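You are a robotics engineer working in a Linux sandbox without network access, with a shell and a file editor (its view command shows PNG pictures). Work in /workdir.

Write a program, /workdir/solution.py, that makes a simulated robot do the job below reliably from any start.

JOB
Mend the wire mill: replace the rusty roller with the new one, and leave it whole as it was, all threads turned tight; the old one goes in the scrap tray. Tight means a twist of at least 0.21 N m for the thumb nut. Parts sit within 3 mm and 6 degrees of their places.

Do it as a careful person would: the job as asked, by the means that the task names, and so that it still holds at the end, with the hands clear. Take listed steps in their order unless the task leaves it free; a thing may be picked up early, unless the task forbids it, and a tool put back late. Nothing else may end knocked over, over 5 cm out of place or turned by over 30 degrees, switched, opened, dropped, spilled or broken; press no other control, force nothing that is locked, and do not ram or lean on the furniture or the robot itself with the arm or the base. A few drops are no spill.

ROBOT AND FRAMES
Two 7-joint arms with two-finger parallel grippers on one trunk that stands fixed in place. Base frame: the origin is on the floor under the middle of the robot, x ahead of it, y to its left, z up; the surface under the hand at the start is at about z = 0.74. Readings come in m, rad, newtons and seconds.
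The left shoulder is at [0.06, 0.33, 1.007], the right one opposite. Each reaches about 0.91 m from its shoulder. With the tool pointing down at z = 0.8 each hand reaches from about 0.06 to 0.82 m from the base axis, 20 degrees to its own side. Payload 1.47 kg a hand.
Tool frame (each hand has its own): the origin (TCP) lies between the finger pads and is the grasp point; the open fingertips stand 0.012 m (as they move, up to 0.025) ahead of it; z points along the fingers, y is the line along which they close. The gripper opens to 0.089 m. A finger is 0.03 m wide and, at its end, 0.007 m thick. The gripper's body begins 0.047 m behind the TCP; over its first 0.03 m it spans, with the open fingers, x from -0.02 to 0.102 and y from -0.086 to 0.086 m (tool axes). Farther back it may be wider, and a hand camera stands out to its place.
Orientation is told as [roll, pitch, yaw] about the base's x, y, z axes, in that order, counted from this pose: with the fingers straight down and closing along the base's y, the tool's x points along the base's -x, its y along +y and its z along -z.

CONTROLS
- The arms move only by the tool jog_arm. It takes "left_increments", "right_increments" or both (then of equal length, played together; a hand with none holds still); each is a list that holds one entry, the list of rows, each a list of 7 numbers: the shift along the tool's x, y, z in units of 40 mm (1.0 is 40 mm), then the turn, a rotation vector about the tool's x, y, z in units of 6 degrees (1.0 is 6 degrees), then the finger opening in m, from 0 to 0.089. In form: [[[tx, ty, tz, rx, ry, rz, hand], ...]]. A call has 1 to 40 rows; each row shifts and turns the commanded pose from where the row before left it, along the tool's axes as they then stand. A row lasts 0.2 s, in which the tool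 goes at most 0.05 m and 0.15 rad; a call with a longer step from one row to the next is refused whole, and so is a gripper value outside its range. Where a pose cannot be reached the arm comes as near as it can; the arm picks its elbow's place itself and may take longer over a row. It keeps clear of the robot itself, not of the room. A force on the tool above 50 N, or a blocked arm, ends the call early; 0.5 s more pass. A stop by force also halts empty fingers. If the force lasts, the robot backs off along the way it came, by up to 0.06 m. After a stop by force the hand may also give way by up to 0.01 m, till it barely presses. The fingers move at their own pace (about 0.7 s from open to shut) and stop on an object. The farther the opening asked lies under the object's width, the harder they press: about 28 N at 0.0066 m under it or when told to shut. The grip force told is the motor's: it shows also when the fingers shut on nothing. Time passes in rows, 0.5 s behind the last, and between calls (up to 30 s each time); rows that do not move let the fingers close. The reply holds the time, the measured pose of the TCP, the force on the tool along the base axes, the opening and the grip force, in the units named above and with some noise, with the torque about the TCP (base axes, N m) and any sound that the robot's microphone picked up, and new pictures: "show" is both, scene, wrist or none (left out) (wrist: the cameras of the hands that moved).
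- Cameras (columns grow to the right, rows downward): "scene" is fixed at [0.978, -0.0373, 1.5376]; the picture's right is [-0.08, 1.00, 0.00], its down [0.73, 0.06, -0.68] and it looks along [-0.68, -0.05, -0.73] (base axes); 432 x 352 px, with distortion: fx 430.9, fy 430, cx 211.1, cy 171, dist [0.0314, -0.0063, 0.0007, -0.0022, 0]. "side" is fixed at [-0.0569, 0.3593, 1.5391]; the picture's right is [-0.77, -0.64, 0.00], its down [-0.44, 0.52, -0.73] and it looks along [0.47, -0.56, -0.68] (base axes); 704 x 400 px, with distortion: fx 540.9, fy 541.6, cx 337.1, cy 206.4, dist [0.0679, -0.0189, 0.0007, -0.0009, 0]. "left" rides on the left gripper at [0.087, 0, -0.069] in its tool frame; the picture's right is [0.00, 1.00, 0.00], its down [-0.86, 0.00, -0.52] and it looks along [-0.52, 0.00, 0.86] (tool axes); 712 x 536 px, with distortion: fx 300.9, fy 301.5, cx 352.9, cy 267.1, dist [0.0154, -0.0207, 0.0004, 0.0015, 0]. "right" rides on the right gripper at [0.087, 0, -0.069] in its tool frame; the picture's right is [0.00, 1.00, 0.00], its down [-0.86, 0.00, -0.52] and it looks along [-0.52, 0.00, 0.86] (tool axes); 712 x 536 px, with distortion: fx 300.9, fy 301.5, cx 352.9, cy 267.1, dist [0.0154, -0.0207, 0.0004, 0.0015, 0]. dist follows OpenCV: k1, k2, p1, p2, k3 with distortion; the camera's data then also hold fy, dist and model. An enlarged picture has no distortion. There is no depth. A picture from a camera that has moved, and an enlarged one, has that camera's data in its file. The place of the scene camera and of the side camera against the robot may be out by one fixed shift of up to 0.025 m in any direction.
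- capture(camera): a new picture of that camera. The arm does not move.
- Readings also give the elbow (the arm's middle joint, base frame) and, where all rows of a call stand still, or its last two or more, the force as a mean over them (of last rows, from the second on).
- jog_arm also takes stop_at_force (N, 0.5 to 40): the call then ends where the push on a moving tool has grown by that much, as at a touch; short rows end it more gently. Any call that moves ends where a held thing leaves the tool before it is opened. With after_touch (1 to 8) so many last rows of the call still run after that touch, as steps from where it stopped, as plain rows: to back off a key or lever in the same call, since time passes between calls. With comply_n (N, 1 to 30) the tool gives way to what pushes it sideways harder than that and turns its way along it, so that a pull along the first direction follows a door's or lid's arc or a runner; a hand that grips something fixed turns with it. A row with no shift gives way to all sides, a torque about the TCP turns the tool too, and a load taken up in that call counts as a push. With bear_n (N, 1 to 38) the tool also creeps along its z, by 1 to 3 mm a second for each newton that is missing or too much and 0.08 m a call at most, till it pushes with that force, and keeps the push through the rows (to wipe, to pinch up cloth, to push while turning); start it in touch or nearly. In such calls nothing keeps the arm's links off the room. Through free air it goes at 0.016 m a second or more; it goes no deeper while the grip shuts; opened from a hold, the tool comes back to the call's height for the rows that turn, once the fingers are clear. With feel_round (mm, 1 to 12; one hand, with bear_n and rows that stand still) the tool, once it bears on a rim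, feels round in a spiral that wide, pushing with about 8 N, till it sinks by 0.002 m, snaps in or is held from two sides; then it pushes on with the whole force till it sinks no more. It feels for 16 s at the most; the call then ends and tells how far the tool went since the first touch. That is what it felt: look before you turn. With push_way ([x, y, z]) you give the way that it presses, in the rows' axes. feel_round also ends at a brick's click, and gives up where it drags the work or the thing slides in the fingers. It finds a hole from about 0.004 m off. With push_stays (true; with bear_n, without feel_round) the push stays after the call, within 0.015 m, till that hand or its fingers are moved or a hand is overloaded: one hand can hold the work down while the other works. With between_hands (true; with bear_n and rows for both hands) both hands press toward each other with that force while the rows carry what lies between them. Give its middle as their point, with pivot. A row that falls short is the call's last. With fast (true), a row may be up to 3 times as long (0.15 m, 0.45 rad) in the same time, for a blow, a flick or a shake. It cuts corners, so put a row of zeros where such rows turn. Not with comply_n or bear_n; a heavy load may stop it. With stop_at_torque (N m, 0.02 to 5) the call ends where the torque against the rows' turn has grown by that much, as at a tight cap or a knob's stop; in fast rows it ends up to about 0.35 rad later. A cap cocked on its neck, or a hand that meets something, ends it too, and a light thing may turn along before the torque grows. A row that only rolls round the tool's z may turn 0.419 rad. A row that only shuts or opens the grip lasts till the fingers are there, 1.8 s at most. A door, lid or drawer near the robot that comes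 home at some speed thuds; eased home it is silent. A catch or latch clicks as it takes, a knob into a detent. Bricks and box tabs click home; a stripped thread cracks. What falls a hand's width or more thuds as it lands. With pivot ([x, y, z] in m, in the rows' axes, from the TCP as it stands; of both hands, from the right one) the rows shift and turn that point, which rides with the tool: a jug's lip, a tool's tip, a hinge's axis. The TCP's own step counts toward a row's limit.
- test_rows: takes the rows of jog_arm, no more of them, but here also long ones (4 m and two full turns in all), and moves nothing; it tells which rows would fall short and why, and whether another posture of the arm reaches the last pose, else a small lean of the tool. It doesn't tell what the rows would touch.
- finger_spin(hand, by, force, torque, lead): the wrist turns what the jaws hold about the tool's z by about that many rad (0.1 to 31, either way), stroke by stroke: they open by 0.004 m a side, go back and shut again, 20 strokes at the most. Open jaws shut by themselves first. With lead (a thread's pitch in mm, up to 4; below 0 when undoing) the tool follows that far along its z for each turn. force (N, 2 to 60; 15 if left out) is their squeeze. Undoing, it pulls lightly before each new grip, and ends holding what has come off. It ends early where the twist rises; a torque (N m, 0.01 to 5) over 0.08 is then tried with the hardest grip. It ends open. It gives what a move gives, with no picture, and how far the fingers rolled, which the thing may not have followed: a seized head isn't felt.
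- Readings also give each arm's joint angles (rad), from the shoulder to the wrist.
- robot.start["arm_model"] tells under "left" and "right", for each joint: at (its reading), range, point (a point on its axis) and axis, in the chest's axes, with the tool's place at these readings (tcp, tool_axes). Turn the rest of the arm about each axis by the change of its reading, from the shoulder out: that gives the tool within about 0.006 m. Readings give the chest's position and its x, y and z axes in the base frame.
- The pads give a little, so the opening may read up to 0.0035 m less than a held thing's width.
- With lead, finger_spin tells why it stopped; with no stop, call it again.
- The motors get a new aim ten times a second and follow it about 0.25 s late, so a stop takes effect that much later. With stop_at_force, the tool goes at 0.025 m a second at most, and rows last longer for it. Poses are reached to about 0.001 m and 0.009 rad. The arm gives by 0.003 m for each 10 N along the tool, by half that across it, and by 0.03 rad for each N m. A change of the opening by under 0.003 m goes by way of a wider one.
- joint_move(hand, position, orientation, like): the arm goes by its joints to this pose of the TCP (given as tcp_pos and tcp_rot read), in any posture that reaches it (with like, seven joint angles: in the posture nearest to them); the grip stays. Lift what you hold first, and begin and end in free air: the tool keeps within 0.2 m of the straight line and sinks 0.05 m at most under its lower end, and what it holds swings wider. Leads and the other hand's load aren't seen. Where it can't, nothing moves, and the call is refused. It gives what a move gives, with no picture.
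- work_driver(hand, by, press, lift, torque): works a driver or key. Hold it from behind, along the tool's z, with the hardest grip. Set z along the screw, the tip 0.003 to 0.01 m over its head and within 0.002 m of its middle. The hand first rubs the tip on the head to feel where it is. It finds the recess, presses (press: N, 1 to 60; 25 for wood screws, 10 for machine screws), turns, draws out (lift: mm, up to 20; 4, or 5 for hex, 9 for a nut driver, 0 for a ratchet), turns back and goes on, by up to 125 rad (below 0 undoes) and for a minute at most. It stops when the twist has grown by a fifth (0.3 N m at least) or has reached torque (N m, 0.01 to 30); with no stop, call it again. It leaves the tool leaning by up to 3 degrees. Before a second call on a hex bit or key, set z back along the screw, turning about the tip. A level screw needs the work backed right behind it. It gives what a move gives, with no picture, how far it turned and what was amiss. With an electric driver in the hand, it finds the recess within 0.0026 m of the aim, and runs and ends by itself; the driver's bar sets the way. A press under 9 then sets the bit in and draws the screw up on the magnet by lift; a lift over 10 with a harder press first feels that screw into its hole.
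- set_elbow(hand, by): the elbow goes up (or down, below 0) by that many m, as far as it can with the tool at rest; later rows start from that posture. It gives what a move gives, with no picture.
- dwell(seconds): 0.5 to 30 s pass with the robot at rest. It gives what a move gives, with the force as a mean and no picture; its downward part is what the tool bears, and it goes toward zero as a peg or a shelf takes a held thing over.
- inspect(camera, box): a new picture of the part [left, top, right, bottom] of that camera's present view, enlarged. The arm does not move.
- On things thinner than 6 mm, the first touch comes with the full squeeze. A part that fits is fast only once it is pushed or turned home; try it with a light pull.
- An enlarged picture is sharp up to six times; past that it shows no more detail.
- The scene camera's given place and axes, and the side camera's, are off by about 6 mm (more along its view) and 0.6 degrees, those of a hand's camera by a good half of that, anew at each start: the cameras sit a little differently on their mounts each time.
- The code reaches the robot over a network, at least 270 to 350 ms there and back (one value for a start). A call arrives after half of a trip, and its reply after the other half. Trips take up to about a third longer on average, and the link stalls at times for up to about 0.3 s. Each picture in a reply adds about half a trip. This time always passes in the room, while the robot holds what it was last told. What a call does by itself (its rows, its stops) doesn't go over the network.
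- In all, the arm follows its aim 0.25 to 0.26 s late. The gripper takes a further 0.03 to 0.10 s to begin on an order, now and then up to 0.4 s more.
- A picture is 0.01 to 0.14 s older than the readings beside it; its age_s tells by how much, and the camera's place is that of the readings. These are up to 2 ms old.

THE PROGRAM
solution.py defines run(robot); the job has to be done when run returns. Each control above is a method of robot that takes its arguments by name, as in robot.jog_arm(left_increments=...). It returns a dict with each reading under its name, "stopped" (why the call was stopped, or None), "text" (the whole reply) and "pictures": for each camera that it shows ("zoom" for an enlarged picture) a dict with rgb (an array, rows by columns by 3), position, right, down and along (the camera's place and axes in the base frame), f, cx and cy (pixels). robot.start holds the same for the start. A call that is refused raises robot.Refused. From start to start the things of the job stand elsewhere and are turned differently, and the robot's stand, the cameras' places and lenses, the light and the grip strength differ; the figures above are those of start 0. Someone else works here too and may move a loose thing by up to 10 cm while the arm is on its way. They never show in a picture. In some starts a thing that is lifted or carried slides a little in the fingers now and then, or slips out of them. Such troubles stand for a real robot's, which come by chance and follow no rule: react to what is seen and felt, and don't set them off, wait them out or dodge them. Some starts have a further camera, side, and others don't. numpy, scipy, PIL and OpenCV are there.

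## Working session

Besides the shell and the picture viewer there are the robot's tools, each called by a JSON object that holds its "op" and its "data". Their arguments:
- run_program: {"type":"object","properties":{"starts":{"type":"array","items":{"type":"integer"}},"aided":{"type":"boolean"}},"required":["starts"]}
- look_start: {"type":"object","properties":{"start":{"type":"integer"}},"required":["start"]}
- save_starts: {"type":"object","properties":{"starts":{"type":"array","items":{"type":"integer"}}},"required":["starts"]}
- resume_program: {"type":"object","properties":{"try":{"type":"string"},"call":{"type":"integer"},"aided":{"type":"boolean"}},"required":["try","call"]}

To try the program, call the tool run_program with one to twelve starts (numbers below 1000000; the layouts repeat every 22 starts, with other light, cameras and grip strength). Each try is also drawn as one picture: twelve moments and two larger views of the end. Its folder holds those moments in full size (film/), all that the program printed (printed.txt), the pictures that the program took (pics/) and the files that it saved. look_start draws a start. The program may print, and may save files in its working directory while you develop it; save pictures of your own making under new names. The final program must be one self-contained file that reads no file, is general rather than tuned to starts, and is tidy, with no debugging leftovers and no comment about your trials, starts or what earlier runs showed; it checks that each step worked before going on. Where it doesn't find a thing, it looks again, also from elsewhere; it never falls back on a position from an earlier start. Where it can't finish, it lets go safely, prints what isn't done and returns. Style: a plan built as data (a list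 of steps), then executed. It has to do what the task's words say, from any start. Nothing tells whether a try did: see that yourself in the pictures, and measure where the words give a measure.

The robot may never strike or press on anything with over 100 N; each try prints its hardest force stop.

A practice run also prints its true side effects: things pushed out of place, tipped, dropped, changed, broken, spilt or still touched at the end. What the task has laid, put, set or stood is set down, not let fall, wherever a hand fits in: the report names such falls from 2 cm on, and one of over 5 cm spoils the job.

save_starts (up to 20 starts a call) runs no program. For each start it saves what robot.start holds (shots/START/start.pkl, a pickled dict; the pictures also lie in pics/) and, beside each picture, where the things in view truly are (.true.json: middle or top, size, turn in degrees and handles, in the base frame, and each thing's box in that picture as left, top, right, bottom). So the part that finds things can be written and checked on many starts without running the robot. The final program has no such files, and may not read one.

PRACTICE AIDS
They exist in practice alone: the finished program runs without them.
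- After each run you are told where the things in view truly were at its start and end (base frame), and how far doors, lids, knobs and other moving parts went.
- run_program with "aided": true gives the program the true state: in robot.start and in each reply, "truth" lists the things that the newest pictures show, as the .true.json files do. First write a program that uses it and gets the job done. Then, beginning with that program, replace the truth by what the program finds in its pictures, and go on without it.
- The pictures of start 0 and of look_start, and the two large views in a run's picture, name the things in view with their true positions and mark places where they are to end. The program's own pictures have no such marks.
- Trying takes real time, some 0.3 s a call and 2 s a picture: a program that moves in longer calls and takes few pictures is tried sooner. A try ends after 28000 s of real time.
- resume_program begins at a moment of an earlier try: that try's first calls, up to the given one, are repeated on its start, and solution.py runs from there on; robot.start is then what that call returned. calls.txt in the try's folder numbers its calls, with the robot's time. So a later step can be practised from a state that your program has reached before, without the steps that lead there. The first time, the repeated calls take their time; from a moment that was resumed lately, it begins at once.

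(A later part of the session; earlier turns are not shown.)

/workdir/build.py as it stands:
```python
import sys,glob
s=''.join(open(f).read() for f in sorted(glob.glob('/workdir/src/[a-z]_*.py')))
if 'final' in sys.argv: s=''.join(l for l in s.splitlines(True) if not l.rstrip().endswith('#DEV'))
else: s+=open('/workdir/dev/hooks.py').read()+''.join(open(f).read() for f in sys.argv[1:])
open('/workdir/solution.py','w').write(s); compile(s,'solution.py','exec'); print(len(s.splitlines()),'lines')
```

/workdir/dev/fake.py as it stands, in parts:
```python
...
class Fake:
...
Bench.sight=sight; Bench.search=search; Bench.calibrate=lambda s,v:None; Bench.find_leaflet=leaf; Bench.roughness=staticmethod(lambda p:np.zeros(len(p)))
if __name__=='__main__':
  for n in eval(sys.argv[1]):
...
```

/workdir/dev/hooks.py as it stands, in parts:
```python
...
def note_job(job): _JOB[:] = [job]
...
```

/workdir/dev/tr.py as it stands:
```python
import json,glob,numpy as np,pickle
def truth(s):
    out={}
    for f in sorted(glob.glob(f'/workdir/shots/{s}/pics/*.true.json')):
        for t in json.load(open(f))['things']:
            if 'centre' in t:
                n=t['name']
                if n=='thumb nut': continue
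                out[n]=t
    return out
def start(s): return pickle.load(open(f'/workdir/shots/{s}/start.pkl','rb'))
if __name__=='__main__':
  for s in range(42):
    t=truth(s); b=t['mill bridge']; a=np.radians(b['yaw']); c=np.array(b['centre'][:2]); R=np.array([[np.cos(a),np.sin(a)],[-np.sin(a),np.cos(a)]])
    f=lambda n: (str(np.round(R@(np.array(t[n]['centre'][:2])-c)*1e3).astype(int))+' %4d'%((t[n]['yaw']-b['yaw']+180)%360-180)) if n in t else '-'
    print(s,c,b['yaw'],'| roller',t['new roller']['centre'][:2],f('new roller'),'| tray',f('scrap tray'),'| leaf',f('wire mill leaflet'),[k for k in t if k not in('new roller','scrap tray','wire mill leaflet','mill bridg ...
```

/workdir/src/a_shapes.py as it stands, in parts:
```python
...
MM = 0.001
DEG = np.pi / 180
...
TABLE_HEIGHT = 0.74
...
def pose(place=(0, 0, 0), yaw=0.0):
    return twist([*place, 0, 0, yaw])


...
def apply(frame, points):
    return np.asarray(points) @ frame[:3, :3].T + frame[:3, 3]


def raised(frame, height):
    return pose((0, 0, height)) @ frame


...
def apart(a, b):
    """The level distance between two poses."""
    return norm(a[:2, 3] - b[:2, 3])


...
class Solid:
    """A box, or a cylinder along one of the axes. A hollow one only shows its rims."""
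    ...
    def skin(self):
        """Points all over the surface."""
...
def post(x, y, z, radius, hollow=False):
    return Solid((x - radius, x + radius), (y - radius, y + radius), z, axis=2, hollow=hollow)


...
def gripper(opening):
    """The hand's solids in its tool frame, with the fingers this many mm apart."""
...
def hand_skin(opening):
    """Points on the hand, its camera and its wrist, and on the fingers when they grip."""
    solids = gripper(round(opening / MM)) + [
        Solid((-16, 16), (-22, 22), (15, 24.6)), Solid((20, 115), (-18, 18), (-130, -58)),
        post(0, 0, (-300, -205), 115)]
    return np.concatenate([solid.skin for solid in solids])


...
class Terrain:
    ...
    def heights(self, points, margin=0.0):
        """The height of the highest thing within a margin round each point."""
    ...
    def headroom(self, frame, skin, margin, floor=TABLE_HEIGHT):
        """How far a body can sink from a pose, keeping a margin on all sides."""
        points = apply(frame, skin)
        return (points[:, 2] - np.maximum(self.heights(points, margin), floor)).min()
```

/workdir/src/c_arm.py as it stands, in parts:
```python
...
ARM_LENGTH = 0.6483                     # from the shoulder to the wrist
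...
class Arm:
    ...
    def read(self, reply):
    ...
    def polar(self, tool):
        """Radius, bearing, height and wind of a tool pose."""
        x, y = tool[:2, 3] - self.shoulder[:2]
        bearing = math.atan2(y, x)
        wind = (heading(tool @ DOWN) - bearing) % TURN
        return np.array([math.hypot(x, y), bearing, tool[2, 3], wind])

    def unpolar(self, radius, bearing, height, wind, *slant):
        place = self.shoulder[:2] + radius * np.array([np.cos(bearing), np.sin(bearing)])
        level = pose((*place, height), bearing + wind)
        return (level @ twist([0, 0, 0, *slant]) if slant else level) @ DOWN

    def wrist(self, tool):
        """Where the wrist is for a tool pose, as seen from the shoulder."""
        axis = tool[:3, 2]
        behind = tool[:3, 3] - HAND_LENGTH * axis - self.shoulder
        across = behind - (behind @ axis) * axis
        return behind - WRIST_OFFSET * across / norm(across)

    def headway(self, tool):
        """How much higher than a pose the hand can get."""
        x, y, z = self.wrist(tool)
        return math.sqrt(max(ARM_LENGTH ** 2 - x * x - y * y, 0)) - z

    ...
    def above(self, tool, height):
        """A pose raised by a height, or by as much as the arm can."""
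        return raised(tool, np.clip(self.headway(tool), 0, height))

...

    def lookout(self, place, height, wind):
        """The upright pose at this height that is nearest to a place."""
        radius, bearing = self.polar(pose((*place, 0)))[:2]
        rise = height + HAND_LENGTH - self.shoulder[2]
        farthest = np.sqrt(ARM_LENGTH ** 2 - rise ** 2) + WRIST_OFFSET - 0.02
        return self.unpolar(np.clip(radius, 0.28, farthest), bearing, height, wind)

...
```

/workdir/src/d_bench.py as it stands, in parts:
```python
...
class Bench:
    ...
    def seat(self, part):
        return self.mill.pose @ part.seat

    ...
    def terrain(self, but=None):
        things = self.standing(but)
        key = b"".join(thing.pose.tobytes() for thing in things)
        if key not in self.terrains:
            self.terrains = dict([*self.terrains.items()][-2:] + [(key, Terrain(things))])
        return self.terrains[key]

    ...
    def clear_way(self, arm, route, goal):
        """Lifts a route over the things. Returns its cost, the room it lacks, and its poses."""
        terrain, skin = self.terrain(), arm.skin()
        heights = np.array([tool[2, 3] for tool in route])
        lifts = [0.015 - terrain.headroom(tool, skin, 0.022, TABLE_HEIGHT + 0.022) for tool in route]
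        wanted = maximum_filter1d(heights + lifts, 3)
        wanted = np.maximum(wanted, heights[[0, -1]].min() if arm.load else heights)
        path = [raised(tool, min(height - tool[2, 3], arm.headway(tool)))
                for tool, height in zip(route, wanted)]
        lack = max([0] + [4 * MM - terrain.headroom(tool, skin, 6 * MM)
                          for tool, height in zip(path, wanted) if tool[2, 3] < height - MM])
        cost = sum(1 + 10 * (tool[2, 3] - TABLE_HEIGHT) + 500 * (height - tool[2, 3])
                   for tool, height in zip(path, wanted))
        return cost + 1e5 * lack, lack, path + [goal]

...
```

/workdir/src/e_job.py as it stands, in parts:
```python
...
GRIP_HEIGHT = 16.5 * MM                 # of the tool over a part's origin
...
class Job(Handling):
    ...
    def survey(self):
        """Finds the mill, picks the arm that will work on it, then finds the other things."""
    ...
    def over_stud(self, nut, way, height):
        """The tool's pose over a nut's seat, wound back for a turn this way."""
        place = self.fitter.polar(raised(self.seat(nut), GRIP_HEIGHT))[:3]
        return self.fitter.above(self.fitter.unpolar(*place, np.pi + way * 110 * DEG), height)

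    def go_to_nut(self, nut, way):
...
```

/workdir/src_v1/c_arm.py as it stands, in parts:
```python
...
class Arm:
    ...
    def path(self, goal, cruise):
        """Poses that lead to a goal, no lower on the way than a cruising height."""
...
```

```bash
cd /workdir && python3 build.py && OMP_NUM_THREADS=1 FK=/tmp/fk python3 dev/fake.py "[15]" && grep -n -B12 -A3 "TROUBLE" /tmp/fk/log.txt | head -60 | cut -c1-220
```

```text
1734 lines
15 Could not screw on the crank-side nut: there is no clear way for the left hand.
Could not screw on the crank-side nut: there is no clear way for the left hand.
Could not screw on the crank-side nut: there is no clear way for the left hand.
Could not screw on the crank-side nut: there is no clear way for the left hand.
Could not screw on the crank-side nut: there is no clear way for the left hand.
Could not screw on the crank-side nut: there is no clear way for the left hand.
Could not screw on the crank-side nut: there is no clear way for the left hand.
Could not screw on the crank-side nut: there is no clear way for the left hand.
Not done: screw on the crank-side nut; screw on the other nut; tighten the other nut; tighten the crank-side nut.
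    fitter left sim 588 picks 7 high 13 gap (np.float64(0.0072), 108) wind 149 cpu 18
341- 438.8 #0     jog l 1  [0.5625, 0.3647, 0.7675] [  0.  -0. 105.] F 0 Tz 0.4 w 0.041 0 q [ 0.    0.    0.    0.    0.    0.   -1.38] 
342- 440.6 #0     jog l 5  [0.5625, 0.3647, 0.8425] [  0.  -0. 105.] F 0 Tz 0.4 w 0.041 0 q [ 0.    0.    0.    0.    0.    0.   -1.38] 
343- 440.6 #0 view left 31
344- 440.6 #0 way crank-side nut left True 1 cost 3.01 [  0.  -0.  24.  -0.  -0. -90.] 0.041 -
345- 440.6 #0 travel left lack 0.0000 rows 15 top 0.850 [29. 30. 31. 49.] [0.504 0.069 0.85  3.335]
346- 445.0 #0     jog l 15  [0.5625, 0.3647, 0.85] [  -0.    0. -165.] F 0 Tz 0.4 w 0.041 0 q [0.   0.   0.   0.   0.   0.   0.19] 
347- 445.0 #0 view left 32
348- 445.0 #0 settle [ 0. -0.  0.  0.  0.  0.]
349- 449.3 #0     jog l 15 {'stop_at_force': 5} [0.5625, 0.3647, 0.775] [   0.   -0. -165.] F 0 Tz 0.4 w 0.041 0 q [0.   0.   0.   0.   0.   0.   0.19] 
350- 449.3 #0 settle [ 0.013  0.052  0.     0.     0.    -0.011]
351- 450.7 #0     jog l 1  [0.5625, 0.3647, 0.775] [   0.   -0. -165.] F 0 Tz 0.4 w 0.03 0 q [0.   0.   0.   0.   0.   0.   0.19] 
352- 450.7 #0 travel left lack 0.0054 rows 17 top 0.936 [592. 618. 748. 627.] [ 0.704 -0.353  0.919  5.061]
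353: 450.7 #0 TROUBLE screw on the crank-side nut there is no clear way for the left hand
354- 450.7 #0 ===== screw on the crank-side nut
355- 450.7 #0 spot crank-side nut [-0.23   0.085  0.011  0.     0.    -0.785]
356- 450.7 #0 travel left lack 0.0000 rows 5 top 0.835 [ 7.  9.  9. 25.] [0.504 0.069 0.815 3.073]
--
364- 458.2 #0 lowered True (0.5625 0.3647 0.7515 y-90 p-0 r-0) 0.5
365- 459.2 #0     jog l 1  [0.5625, 0.3647, 0.775] [   0.    -0.  -179.9] F 0 Tz 0.4 w 0.041 0 q [ 0.    0.    0.    0.    0.    0.   -0.07] 
366- 461.1 #0     jog l 5  [0.5625, 0.3647, 0.85] [   0.    -0.  -179.9] F 0 Tz 0.4 w 0.041 0 q [ 0.    0.    0.    0.    0.    0.   -0.07] 
367- 461.1 #0 view left 34
368- 461.1 #0 way crank-side nut left True 2 cost 2.03 [  0.  -0.  24.  -0.  -0. -90.] 0.048 -
369- 462.6 #0     jog l 1  [0.5625, 0.3647, 0.85] [   0.    -0.  -179.9] F 0 Tz 0.4 w 0.048 0 q [ 0.    0.    0.    0.    0.    0.   -0.07] 
370- 462.6 #0 view left 35
371- 462.6 #0 settle [-0.    -0.    -0.028  0.     0.     0.017]
372- 467.2 #0     jog l 16 {'stop_at_force': 5} [0.5625, 0.3647, 0.775] [   0.    -0.  -179.9] F 0 Tz 0.4 w 0.048 0 q [ 0.    0.    0.    0.    0.    0.   -0.07] 
373- 467.2 #0 settle [ 0.026  0.047  0.     0.     0.    -0.011]
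374- 468.5 #0     jog l 1  [0.5625, 0.3647, 0.775] [   0.    -0.  -179.9] F 0 Tz 0.4 w 0.03 0 q [ 0.    0.    0.    0.    0.    0.   -0.07] 
375- 468.5 #0 travel left lack 0.0054 rows 17 top 0.936 [592. 621. 769. 630.] [ 0.704 -0.353  0.919  5.061]
376: 468.5 #0 TROUBLE screw on the crank-side nut there is no clear way for the left hand
377- 468.5 #0 ===== screw on the crank-side nut
378- 468.5 #0 spot crank-side nut [-0.23   0.085  0.011  0.     0.    -0.784]
379- 468.5 #0 travel left lack 0.0000 rows 3 top 0.815 [ 3.  5.  5. 21.] [0.504 0.069 0.815 3.074]
--
387- 475.8 #0 lowered True (0.5625 0.3647 0.7515 y-90 p-0 r-0) 0.5
388- 476.9 #0     jog l 1  [0.5625, 0.3647, 0.775] [   0.     0.  -179.9] F 0 Tz 0.4 w 0.041 0 q [ 0.    0.    0.    0.    0.    0.   -0.07] 
389- 478.7 #0     jog l 5  [0.5625, 0.3647, 0.85] [   0.     0.  -179.9] F 0 Tz 0.4 w 0.041 0 q [ 0.    0.    0.    0.    0.    0.   -0.07] 
390- 478.7 #0 view left 37
391- 478.7 #0 way crank-side nut left True 2 cost 2.03 [ -0.  -0.  24.  -0.  -0. -90.] 0.048 -
392- 480.3 #0     jog l 1  [0.5625, 0.3647, 0.85] [   0.     0.  -179.9] F 0 Tz 0.4 w 0.048 0 q [ 0.    0.    0.    0.    0.    0.   -0.07] 
393- 480.3 #0 view left 38
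394- 480.3 #0 settle [-0.    -0.     0.     0.     0.    -0.011]
395- 484.6 #0     jog l 15 {'stop_at_force': 5} [0.5625, 0.3647, 0.775] [   0.    -0.  -179.9] F 0 Tz 0.4 w 0.048 0 q [ 0.    0.    0.    0.    0.    0.   -0.07] 
396- 484.6 #0 settle [ 0.026  0.047  0.     0.     0.    -0.011]
397- 486.0 #0     jog l 1  [0.5625, 0.3647, 0.775] [   0.    -0.  -179.9] F 0 Tz 0.4 w 0.03 0 q [ 0.    0.    0.    0.    0.    0.   -0.07] 
398- 486.0 #0 travel left lack 0.0054 rows 17 top 0.936 [592. 621. 769. 630.] [ 0.704 -0.353  0.919  5.061]
399: 486.0 #0 TROUBLE screw on the crank-side nut there is no clear way for the left hand
400- 486.0 #0 ===== screw on the crank-side nut
401- 486.0 #0 spot crank-side nut [-0.23   0.085  0.011  0.     0.    -0.784]
402- 486.0 #0 travel left lack 0.0000 rows 3 top 0.815 [ 3.  5.  5. 21.] [0.504 0.069 0.815 3.074]
--
410- 493.1 #0 lowered True (0.5625 0.3647 0.7515 y-90 p0 r0) 0.5
411- 494.1 #0     jog l 1  [0.5625, 0.3647, 0.775] [   0.    -0.  -179.9] F 0 Tz 0.4 w 0.041 0 q [ 0.    0.    0.    0.    0.    0.   -0.07] 
412- 496.0 #0     jog l 5  [0.5625, 0.3647, 0.85] [   0.    -0.  -179.9] F 0 Tz 0.4 w 0.041 0 q [ 0.    0.    0.    0.    0.    0.   -0.07] 
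413- 496.0 #0 view left 40
414- 496.0 #0 way crank-side nut left True 2 cost 2.03 [ -0.  -0.  24.  -0.  -0. -90.] 0.048 -
415- 497.5 #0     jog l 1  [0.5625, 0.3647, 0.85] [   0.    -0.  -179.9] F 0 Tz 0.4 w 0.048 0 q [ 0.    0.    0.    0.    0.    0.   -0.07] 
416- 497.5 #0 view left 41
417- 497.5 #0 settle [-0.    -0.    -0.013 -0.    -0.    -0.011]
418- 502.1 #0     jog l 16 {'stop_at_force': 5} [0.5625, 0.3647, 0.775] [   0.    -0.  -179.9] F 0 Tz 0.4 w 0.048 0 q [ 0.    0.    0.    0.    0.    0.   -0.07] 
```

```bash
cd /workdir && python3 - <<'E'
import re
p='src/a_shapes.py'; s=open(p).read()
s=s.replace('''    solids = gripper(round(opening / MM)) + [
        Solid((-16, 16), (-22, 22), (15, 24.6)), Solid((20, 115), (-18, 18), (-130, -58)),
        post(0, 0, (-300, -205), 115)]
''','''    solids = gripper(round(opening / MM)) + [
        Solid((-16, 16), (-22, -14), (15, 24.6)), Solid((-16, 16), (14, 22), (15, 24.6)),
        Solid((20, 115), (-18, 18), (-130, -58)), post(0, 0, (-300, -205), 115)]
''')
open(p,'w').write(s)
E
python3 build.py && (OMP_NUM_THREADS=1 FK=/tmp/fk python3 dev/fake.py "range(0,11)" > /tmp/fa.txt 2>&1 & OMP_NUM_THREADS=1 FK=/tmp/fk2 python3 dev/fake.py "range(11,22)" > /tmp/fb.txt 2>&1; wait; cat /tmp/fa.txt /tmp/fb.txt | uniq -c | cut -c1-200)
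```

```text
1734 lines
      1 0     fitter right sim 593 picks 6 high 15 gap (np.float64(0.0149), 230) wind 149 cpu 11
      1 1     fitter left sim 634 picks 7 high 13 gap (np.float64(0.0149), 349) wind 149 cpu 13
      1 2     fitter right sim 596 picks 6 high 19 gap (np.float64(0.0146), 311) wind 149 cpu 12
      1 3     fitter left sim 614 picks 7 high 17 gap (np.float64(0.015), 289) wind 149 cpu 15
      1 4     fitter left sim 602 picks 6 high 18 gap (np.float64(0.0149), 239) wind 149 cpu 11
      1 5     fitter left sim 632 picks 7 high 19 gap (np.float64(0.0155), 319) wind 149 cpu 13
      1 6     fitter left sim 638 picks 7 high 17 gap (np.float64(0.0052), 619) wind 149 cpu 10
      1 7     fitter left sim 597 picks 6 high 15 gap (np.float64(0.0054), 578) wind 149 cpu 11
      1 8     fitter left sim 598 picks 6 high 18 gap (np.float64(0.0147), 394) wind 149 cpu 9
      1 9     fitter left sim 594 picks 6 high 16 gap (np.float64(0.0149), 313) wind 149 cpu 9
      1 10     fitter left sim 593 picks 6 high 13 gap (np.float64(0.015), 285) wind 149 cpu 9
      1 11 Could not unscrew the crank-side nut: there is no clear way for the left hand.
      7 Could not unscrew the crank-side nut: there is no clear way for the left hand.
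      1 Not done: unscrew the crank-side nut; unscrew the other nut; lift off the bridge; take out the grooved roller; lay the rusty roller in the scrap tray; put in the new roller; put back the groov
      1     fitter left sim 30 picks 0 high 0 gap (np.float64(0.05), 7) wind 120 cpu 2
      1 12     fitter left sim 598 picks 6 high 18 gap (np.float64(0.015), 260) wind 149 cpu 12
      1 13     fitter right sim 596 picks 6 high 17 gap (np.float64(0.0149), 311) wind 149 cpu 12
      1 14 Could not unscrew the crank-side nut: there is no clear way for the left hand.
      7 Could not unscrew the crank-side nut: there is no clear way for the left hand.
      1 Not done: unscrew the crank-side nut; unscrew the other nut; lift off the bridge; take out the grooved roller; lay the rusty roller in the scrap tray; put in the new roller; put back the groov
      1     fitter left sim 30 picks 0 high 0 gap (np.float64(0.05), 7) wind 120 cpu 2
      1 15     fitter left sim 638 picks 7 high 17 gap (np.float64(0.0054), 618) wind 149 cpu 14
      1 16     fitter right sim 634 picks 7 high 19 gap (np.float64(0.015), 284) wind 149 cpu 15
      1 17     fitter right sim 598 picks 6 high 19 gap (np.float64(0.0146), 316) wind 149 cpu 12
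      1 18     fitter left sim 636 picks 7 high 19 gap (np.float64(0.0053), 617) wind 149 cpu 13
      1 19     fitter right sim 598 picks 6 high 18 gap (np.float64(0.0144), 309) wind 149 cpu 12
      1 20     fitter right sim 598 picks 6 high 16 gap (np.float64(0.0149), 320) wind 149 cpu 10
      1 21     fitter left sim 667 picks 8 high 21 gap (np.float64(0.015), 222) wind 149 cpu 16
```

```bash
cd /workdir && OMP_NUM_THREADS=1 FK=/tmp/fk python3 dev/fake.py "[11]" >/dev/null; grep -n -B8 -m1 "TROUBLE" /tmp/fk/log.txt | cut -c1-220; cat > /tmp/dbg.py <<'E'
import sys; sys.argv=['x','[]']
exec(open('/workdir/dev/fake.py').read().replace("if __name__=='__main__':","if 0:"))
import builtins
for n in (11,14,15,6):
    F=Fake(n); globals()['F']=F; job=F.job; note_job(job); job.survey(); arm=job.fitter
    for name in ('crank-side nut','other nut'):
      nut=job.things[name]
      for way in (-1,1):
        goal=job.over_stud(nut,way,0.045); t=job.terrain()
        pts=apply(goal,arm.skin()); h=pts[:,2]-t.heights(pts,6*MM); k=h.argmin()
        print(n,name,way,'z %.4f'%goal[2,3],'room %.4f'%h.min(),arm.skin()[k],'open',arm.opening, 'headway at seat %.4f'%arm.headway(job.over_stud(nut,way,0)))
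E
cd /workdir && OMP_NUM_THREADS=1 FK=/tmp/fk python3 /tmp/dbg.py
```

```text
10-  16.0 #0 travel left lack 0.0000 rows 13 top 1.050 [ 49.  53.  53. 131.] [ 0.634 -0.303  1.05   3.84 ]
11-  19.9 #0     jog l 13  [0.665, 0.141, 1.05] [   0.    -0.  -157.3] F 0 Tz 0.4 w 0.0889 0 q [0.  0.  0.  0.  0.  0.  0.7] 
12-  19.9 #0 view left 2
13-  19.9 #0 travel left lack 0.0000 rows 13 top 1.050 [ 49.  53.  53. 131.] [ 0.634 -0.303  1.05   5.236]
14-  23.9 #0     jog l 13  [0.665, 0.141, 1.05] [  0.   -0.  -77.3] F 0 Tz 0.4 w 0.0889 0 q [0.   0.   0.   0.   0.   0.   2.09] 
15-  23.9 #0 view left 3
16-  23.9 #0 ===== unscrew the crank-side nut
17-  23.9 #0 travel left lack 0.0041 rows 34 top 1.050 [530. 557. 750. 601.] [ 0.705 -0.355  0.918  1.222]
18:  23.9 #0 TROUBLE unscrew the crank-side nut there is no clear way for the left hand
11 crank-side nut -1 z 0.9178 room -0.0001 [-0.016 -0.014  0.025] open 0.0889 headway at seat 0.0138
11 crank-side nut 1 z 0.9178 room -0.0001 [-0.016 -0.014  0.025] open 0.0889 headway at seat 0.0138
11 other nut -1 z 0.9490 room 0.0311 [-0.016 -0.014  0.025] open 0.0889 headway at seat 0.2815
11 other nut 1 z 0.9490 room 0.0311 [-0.016 -0.014  0.025] open 0.0889 headway at seat 0.2815
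14 crank-side nut -1 z 0.9172 room -0.0007 [-0.016 -0.014  0.025] open 0.0889 headway at seat 0.0132
14 crank-side nut 1 z 0.9172 room -0.0007 [-0.016 -0.014  0.025] open 0.0889 headway at seat 0.0132
14 other nut -1 z 0.9490 room 0.0311 [-0.016 -0.014  0.025] open 0.0889 headway at seat 0.2812
14 other nut 1 z 0.9490 room 0.0311 [-0.016 -0.014  0.025] open 0.0889 headway at seat 0.2812
15 crank-side nut -1 z 0.9191 room 0.0012 [-0.016 -0.014  0.025] open 0.0888 headway at seat 0.0151
15 crank-side nut 1 z 0.9191 room 0.0012 [-0.01  -0.018  0.025] open 0.0888 headway at seat 0.0151
15 other nut -1 z 0.9490 room 0.0311 [-0.016 -0.014  0.025] open 0.0888 headway at seat 0.2818
15 other nut 1 z 0.9490 room 0.0311 [-0.016 -0.014  0.025] open 0.0888 headway at seat 0.2818
6 crank-side nut -1 z 0.9184 room 0.0005 [-0.016 -0.014  0.025] open 0.0889 headway at seat 0.0144
6 crank-side nut 1 z 0.9184 room 0.0005 [-0.016 -0.014  0.025] open 0.0889 headway at seat 0.0144
6 other nut -1 z 0.9490 room 0.0311 [-0.016 -0.014  0.025] open 0.0889 headway at seat 0.2819
6 other nut 1 z 0.9490 room 0.0311 [-0.016 -0.014  0.025] open 0.0889 headway at seat 0.2819
```

```bash
cd /workdir && python3 - <<'E'
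p='src/c_arm.py'; s=open(p).read()
s=s.replace('''    def lookout(self, place, height, wind):''','''    def drawn_in(self, tool):
        """A pose moved level towards the shoulder, if that is what it takes to reach it."""
        x, y, z = self.wrist(tool)
        share = math.sqrt(max((ARM_LENGTH - MM) ** 2 - z * z, 0) / (x * x + y * y))
        return pose(min(share - 1, 0) * np.array([x, y, 0])) @ tool

    def lookout(self, place, height, wind):''')
open(p,'w').write(s)
p='src/d_bench.py'; s=open(p).read()
old=s[s.index("        path = [raised(tool, min(height"):s.index("        return cost + 1e5 * lack")]
s=s.replace(old,'''        path = [arm.drawn_in(raised(tool, lift)) for tool, lift in zip(route, wanted - heights)]
        shifts = np.array([apart(a, b) for a, b in zip(route, path)])
        lack = max([0] + [4 * MM - terrain.headroom(path[k], skin, 6 * MM)
                          for k in np.flatnonzero(shifts > MM)])
        cost = np.sum(1 + 10 * (wanted - TABLE_HEIGHT) + 200 * shifts)
''')
open(p,'w').write(s)
p='src/e_job.py'; s=open(p).read()
s=s.replace('''        place = self.fitter.polar(raised(self.seat(nut), GRIP_HEIGHT))[:3]
        return self.fitter.above(self.fitter.unpolar(*place, np.pi + way * 110 * DEG), height)
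''','''        place = self.fitter.polar(raised(self.seat(nut), GRIP_HEIGHT + height))[:3]
        return self.fitter.drawn_in(self.fitter.unpolar(*place, np.pi + way * 110 * DEG))
''')
open(p,'w').write(s)
E
python3 build.py && (OMP_NUM_THREADS=1 FK=/tmp/fk python3 dev/fake.py "[1,5,6,7,11]" > /tmp/fa.txt 2>&1 & OMP_NUM_THREADS=1 FK=/tmp/fk2 python3 dev/fake.py "[14,15,17,18,21]" > /tmp/fb.txt 2>&1; wait; cat /tmp/fa.txt /tmp/fb.txt | uniq -c | cut -c1-200)
```

```text
1739 lines
      1 1     fitter left sim 634 picks 7 high 13 gap (np.float64(0.0149), 349) wind 149 cpu 13
      1 5     fitter left sim 632 picks 7 high 19 gap (np.float64(0.0155), 319) wind 149 cpu 14
      1 6     fitter left sim 642 picks 7 high 18 gap (np.float64(0.0059), 439) wind 149 cpu 13
      1 7     fitter left sim 603 picks 6 high 15 gap (np.float64(0.0066), 398) wind 149 cpu 12
      1 11     fitter left sim 641 picks 7 high 20 gap (np.float64(0.0054), 437) wind 149 cpu 14
      1 14     fitter left sim 667 picks 8 high 18 gap (np.float64(0.0048), 463) wind 149 cpu 17
      1 15     fitter left sim 643 picks 7 high 21 gap (np.float64(0.0066), 439) wind 149 cpu 13
      1 17     fitter right sim 598 picks 6 high 19 gap (np.float64(0.0146), 316) wind 149 cpu 12
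      1 18     fitter left sim 642 picks 7 high 20 gap (np.float64(0.0063), 438) wind 149 cpu 12
      1 21     fitter left sim 667 picks 8 high 21 gap (np.float64(0.015), 222) wind 149 cpu 17
```

{"op": "run_program", "data": {"starts": [0,11,3], "aided": true}}

```text
start 0: the program crashed; ended at 150 s after 48 calls; force stops 0; side effects: wm nut is still touched; picture: runs/020_start0/film.png
truly, at the start (base frame, m): new roller middle [0.517, 0.158, 0.755], turned -16.0 degrees; grooved roller middle [0.47, -0.075, 0.846], turned -90.0 degrees; mill bridge middle [0.47, -0.07, 0.869], turned -90.0 degrees; thumb nut middle [0.47, 0.009, 0.885], turned -90.0 degrees; thumb nut middle [0.47, -0.149, 0.885], turned -90.0 degrees; rusty roller middle [0.47, -0.075, 0.815], turned -90.0 degrees; scrap top [0.341, -0.032, 0.744], turned -92.0 degrees; scrap tray middle [0.341, -0.032, 0.752], turned -92.0 degrees; wire mill leaflet middle [0.698, -0.12, 0.873], turned -71.0 degrees
truly, at the end (base frame, m): new roller middle [0.517, 0.158, 0.755], turned -16.0 degrees; grooved roller middle [0.47, -0.075, 0.846], turned -90.0 degrees; mill bridge middle [0.47, -0.07, 0.869], turned -90.0 degrees; thumb nut middle [0.47, 0.009, 0.885], turned -90.0 degrees; thumb nut middle [0.47, -0.149, 0.899], turned 133.0 degrees; rusty roller middle [0.47, -0.075, 0.815], turned -90.0 degrees; scrap top [0.341, -0.032, 0.744], turned -92.0 degrees; wire mill leaflet middle [0.698, -0.12, 0.873], turned -71.0 degrees; scrap tray middle [0.341, -0.032, 0.752], turned -92.0 degrees
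Traceback (most recent call last):
  File "solution.py", line 1739, in run
    _run(_Spy(robot)); print("sim time", _T[0], "calls", _T[1], "cpu", round(_tm.process_time() - t0))
    ~~~~^^^^^^^^^^^^^
  File "solution.py", line 1678, in run
    if not any(attempt(robot, what, job.get_ready, action) for _ in range(ATTEMPTS)):
           ~~~^^^^^^^^^^^^^^^^^^^^^^^^^^^^^^^^^^^^^^^^^^^^^^^^^^^^^^^^^^^^^^^^^^^^^^
  File "solution.py", line 1678, in <genexpr>
    if not any(attempt(robot, what, job.get_ready, action) for _ in range(ATTEMPTS)):
               ~~~~~~~^^^^^^^^^^^^^^^^^^^^^^^^^^^^^^^^^^^^
  File "solution.py", line 1665, in attempt
    action()
    ~~~~~~^^
  File "solution.py", line 1575, in unscrew
    return self.park(arm)
           ~~~~~~~~~^^^^^
  File "solution.py", line 1343, in park
    spot = next((spot for spot in self.free_spots(arm)
  File "solution.py", line 1343, in <genexpr>
    spot = next((spot for spot in self.free_spots(arm)
                                  ~~~~~~~~~~~~~~~^^^^^
  File "solution.py", line 1325, in free_spots
    edge, self.roughness(points),
          ~~~~~~~~~~~~~~^^^^^^^^
  File "solution.py", line 1068, in <lambda>
    return lambda places: sample(rough, ((places[None, :, :2] - corner) / cell)[..., ::-1])[0]
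                          ~~~~~~^^^^^^^^^^^^^^^^^^^^^^^^^^^^^^^^^^^^^^^^^^^^^^^^^^^^^^^^^^^
  File "solution.py", line 369, in sample
    return cv2.remap(image, pixels.astype(np.float32), None, cv2.INTER_LINEAR,
           ~~~~~~~~~^^^^^^^^^^^^^^^^^^^^^^^^^^^^^^^^^^^^^^^^^^^^^^^^^^^^^^^^^^
cv2.error: OpenCV(4.12.0) /io/opencv/modules/imgproc/src/imgwarp.cpp:1713: error: (-215:Assertion failed) dst.cols < SHRT_MAX && dst.rows < SHRT_MAX && src.cols < SHRT_MAX && src.rows < SHRT_MAX in function 'remap'

start 11: the program crashed; ended at 149 s after 54 calls; force stops 0; side effects: wm nut is still touched; picture: runs/020_start11/film.png
truly, at the start (base frame, m): new roller middle [0.494, 0.245, 0.755], turned -139.0 degrees; grooved roller middle [0.668, 0.138, 0.846], turned -45.0 degrees; mill bridge middle [0.665, 0.141, 0.869], turned -45.0 degrees; thumb nut middle [0.609, 0.197, 0.885], turned -45.0 degrees; thumb nut middle [0.721, 0.086, 0.885], turned -45.0 degrees; rusty roller middle [0.668, 0.138, 0.815], turned -45.0 degrees; scrap top [0.728, -0.113, 0.744], turned -45.0 degrees
truly, at the end (base frame, m): new roller middle [0.494, 0.245, 0.755], turned -139.0 degrees; grooved roller middle [0.668, 0.138, 0.846], turned -45.0 degrees; mill bridge middle [0.665, 0.141, 0.869], turned -45.0 degrees; thumb nut middle [0.609, 0.197, 0.885], turned -45.0 degrees; thumb nut middle [0.721, 0.086, 0.899], turned 112.0 degrees; rusty roller middle [0.668, 0.138, 0.815], turned -45.0 degrees; scrap top [0.728, -0.113, 0.744], turned -45.0 degrees; wire mill leaflet middle [0.91, 0.235, 0.873], turned -27.0 degrees; scrap tray middle [0.728, -0.113, 0.752], turned -45.0 degrees
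Traceback (most recent call last):
  File "solution.py", line 1739, in run
    _run(_Spy(robot)); print("sim time", _T[0], "calls", _T[1], "cpu", round(_tm.process_time() - t0))
    ~~~~^^^^^^^^^^^^^
  File "solution.py", line 1678, in run
    if not any(attempt(robot, what, job.get_ready, action) for _ in range(ATTEMPTS)):
           ~~~^^^^^^^^^^^^^^^^^^^^^^^^^^^^^^^^^^^^^^^^^^^^^^^^^^^^^^^^^^^^^^^^^^^^^^
  File "solution.py", line 1678, in <genexpr>
    if not any(attempt(robot, what, job.get_ready, action) for _ in range(ATTEMPTS)):
               ~~~~~~~^^^^^^^^^^^^^^^^^^^^^^^^^^^^^^^^^^^^
  File "solution.py", line 1665, in attempt
    action()
    ~~~~~~^^
  File "solution.py", line 1575, in unscrew
    return self.park(arm)
           ~~~~~~~~~^^^^^
  File "solution.py", line 1343, in park
    spot = next((spot for spot in self.free_spots(arm)
  File "solution.py", line 1343, in <genexpr>
    spot = next((spot for spot in self.free_spots(arm)
                                  ~~~~~~~~~~~~~~~^^^^^
  File "solution.py", line 1325, in free_spots
    edge, self.roughness(points),
          ~~~~~~~~~~~~~~^^^^^^^^
  File "solution.py", line 1068, in <lambda>
    return lambda places: sample(rough, ((places[None, :, :2] - corner) / cell)[..., ::-1])[0]
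                          ~~~~~~^^^^^^^^^^^^^^^^^^^^^^^^^^^^^^^^^^^^^^^^^^^^^^^^^^^^^^^^^^^
  File "solution.py", line 369, in sample
    return cv2.remap(image, pixels.astype(np.float32), None, cv2.INTER_LINEAR,
           ~~~~~~~~~^^^^^^^^^^^^^^^^^^^^^^^^^^^^^^^^^^^^^^^^^^^^^^^^^^^^^^^^^^
cv2.error: OpenCV(4.12.0) /io/opencv/modules/imgproc/src/imgwarp.cpp:1713: error: (-215:Assertion failed) dst.cols < SHRT_MAX && dst.rows < SHRT_MAX && src.cols < SHRT_MAX && src.rows < SHRT_MAX in function 'remap'

start 3: the program crashed; ended at 150 s after 51 calls; force stops 0; side effects: wm nut is still touched; picture: runs/020_start3/film.png
truly, at the start (base frame, m): new roller middle [0.637, -0.032, 0.755], turned -87.0 degrees; grooved roller middle [0.52, 0.075, 0.846], turned -90.0 degrees; mill bridge middle [0.52, 0.08, 0.869], turned -90.0 degrees; thumb nut middle [0.52, 0.159, 0.885], turned -90.0 degrees; thumb nut middle [0.52, 0.001, 0.885], turned -90.0 degrees; rusty roller middle [0.52, 0.075, 0.815], turned -90.0 degrees; scrap top [0.385, -0.145, 0.744], turned -90.0 degrees; scrap tray middle [0.385, -0.145, 0.752], turned -90.0 degrees
truly, at the end (base frame, m): new roller middle [0.637, -0.032, 0.755], turned -87.0 degrees; grooved roller middle [0.52, 0.075, 0.846], turned -90.0 degrees; mill bridge middle [0.52, 0.08, 0.869], turned -90.0 degrees; thumb nut middle [0.52, 0.159, 0.885], turned -90.0 degrees; thumb nut middle [0.521, 0.003, 0.898], turned 44.0 degrees; rusty roller middle [0.52, 0.075, 0.815], turned -90.0 degrees; scrap top [0.385, -0.145, 0.744], turned -90.0 degrees; scrap tray middle [0.385, -0.145, 0.752], turned -90.0 degrees; wire mill leaflet middle [0.775, -0.015, 0.873], turned -91.0 degrees
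Traceback (most recent call last):
  File "solution.py", line 1739, in run
    _run(_Spy(robot)); print("sim time", _T[0], "calls", _T[1], "cpu", round(_tm.process_time() - t0))
    ~~~~^^^^^^^^^^^^^
  File "solution.py", line 1678, in run
    if not any(attempt(robot, what, job.get_ready, action) for _ in range(ATTEMPTS)):
           ~~~^^^^^^^^^^^^^^^^^^^^^^^^^^^^^^^^^^^^^^^^^^^^^^^^^^^^^^^^^^^^^^^^^^^^^^
  File "solution.py", line 1678, in <genexpr>
    if not any(attempt(robot, what, job.get_ready, action) for _ in range(ATTEMPTS)):
               ~~~~~~~^^^^^^^^^^^^^^^^^^^^^^^^^^^^^^^^^^^^
  File "solution.py", line 1665, in attempt
    action()
    ~~~~~~^^
  File "solution.py", line 1575, in unscrew
    return self.park(arm)
           ~~~~~~~~~^^^^^
  File "solution.py", line 1343, in park
    spot = next((spot for spot in self.free_spots(arm)
  File "solution.py", line 1343, in <genexpr>
    spot = next((spot for spot in self.free_spots(arm)
                                  ~~~~~~~~~~~~~~~^^^^^
  File "solution.py", line 1325, in free_spots
    edge, self.roughness(points),
          ~~~~~~~~~~~~~~^^^^^^^^
  File "solution.py", line 1068, in <lambda>
    return lambda places: sample(rough, ((places[None, :, :2] - corner) / cell)[..., ::-1])[0]
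                          ~~~~~~^^^^^^^^^^^^^^^^^^^^^^^^^^^^^^^^^^^^^^^^^^^^^^^^^^^^^^^^^^^
  File "solution.py", line 369, in sample
    return cv2.remap(image, pixels.astype(np.float32), None, cv2.INTER_LINEAR,
           ~~~~~~~~~^^^^^^^^^^^^^^^^^^^^^^^^^^^^^^^^^^^^^^^^^^^^^^^^^^^^^^^^^^
cv2.error: OpenCV(4.12.0) /io/opencv/modules/imgproc/src/imgwarp.cpp:1713: error: (-215:Assertion failed) dst.cols < SHRT_MAX && dst.rows < SHRT_MAX && src.cols < SHRT_MAX && src.rows < SHRT_MAX in function 'remap'
```

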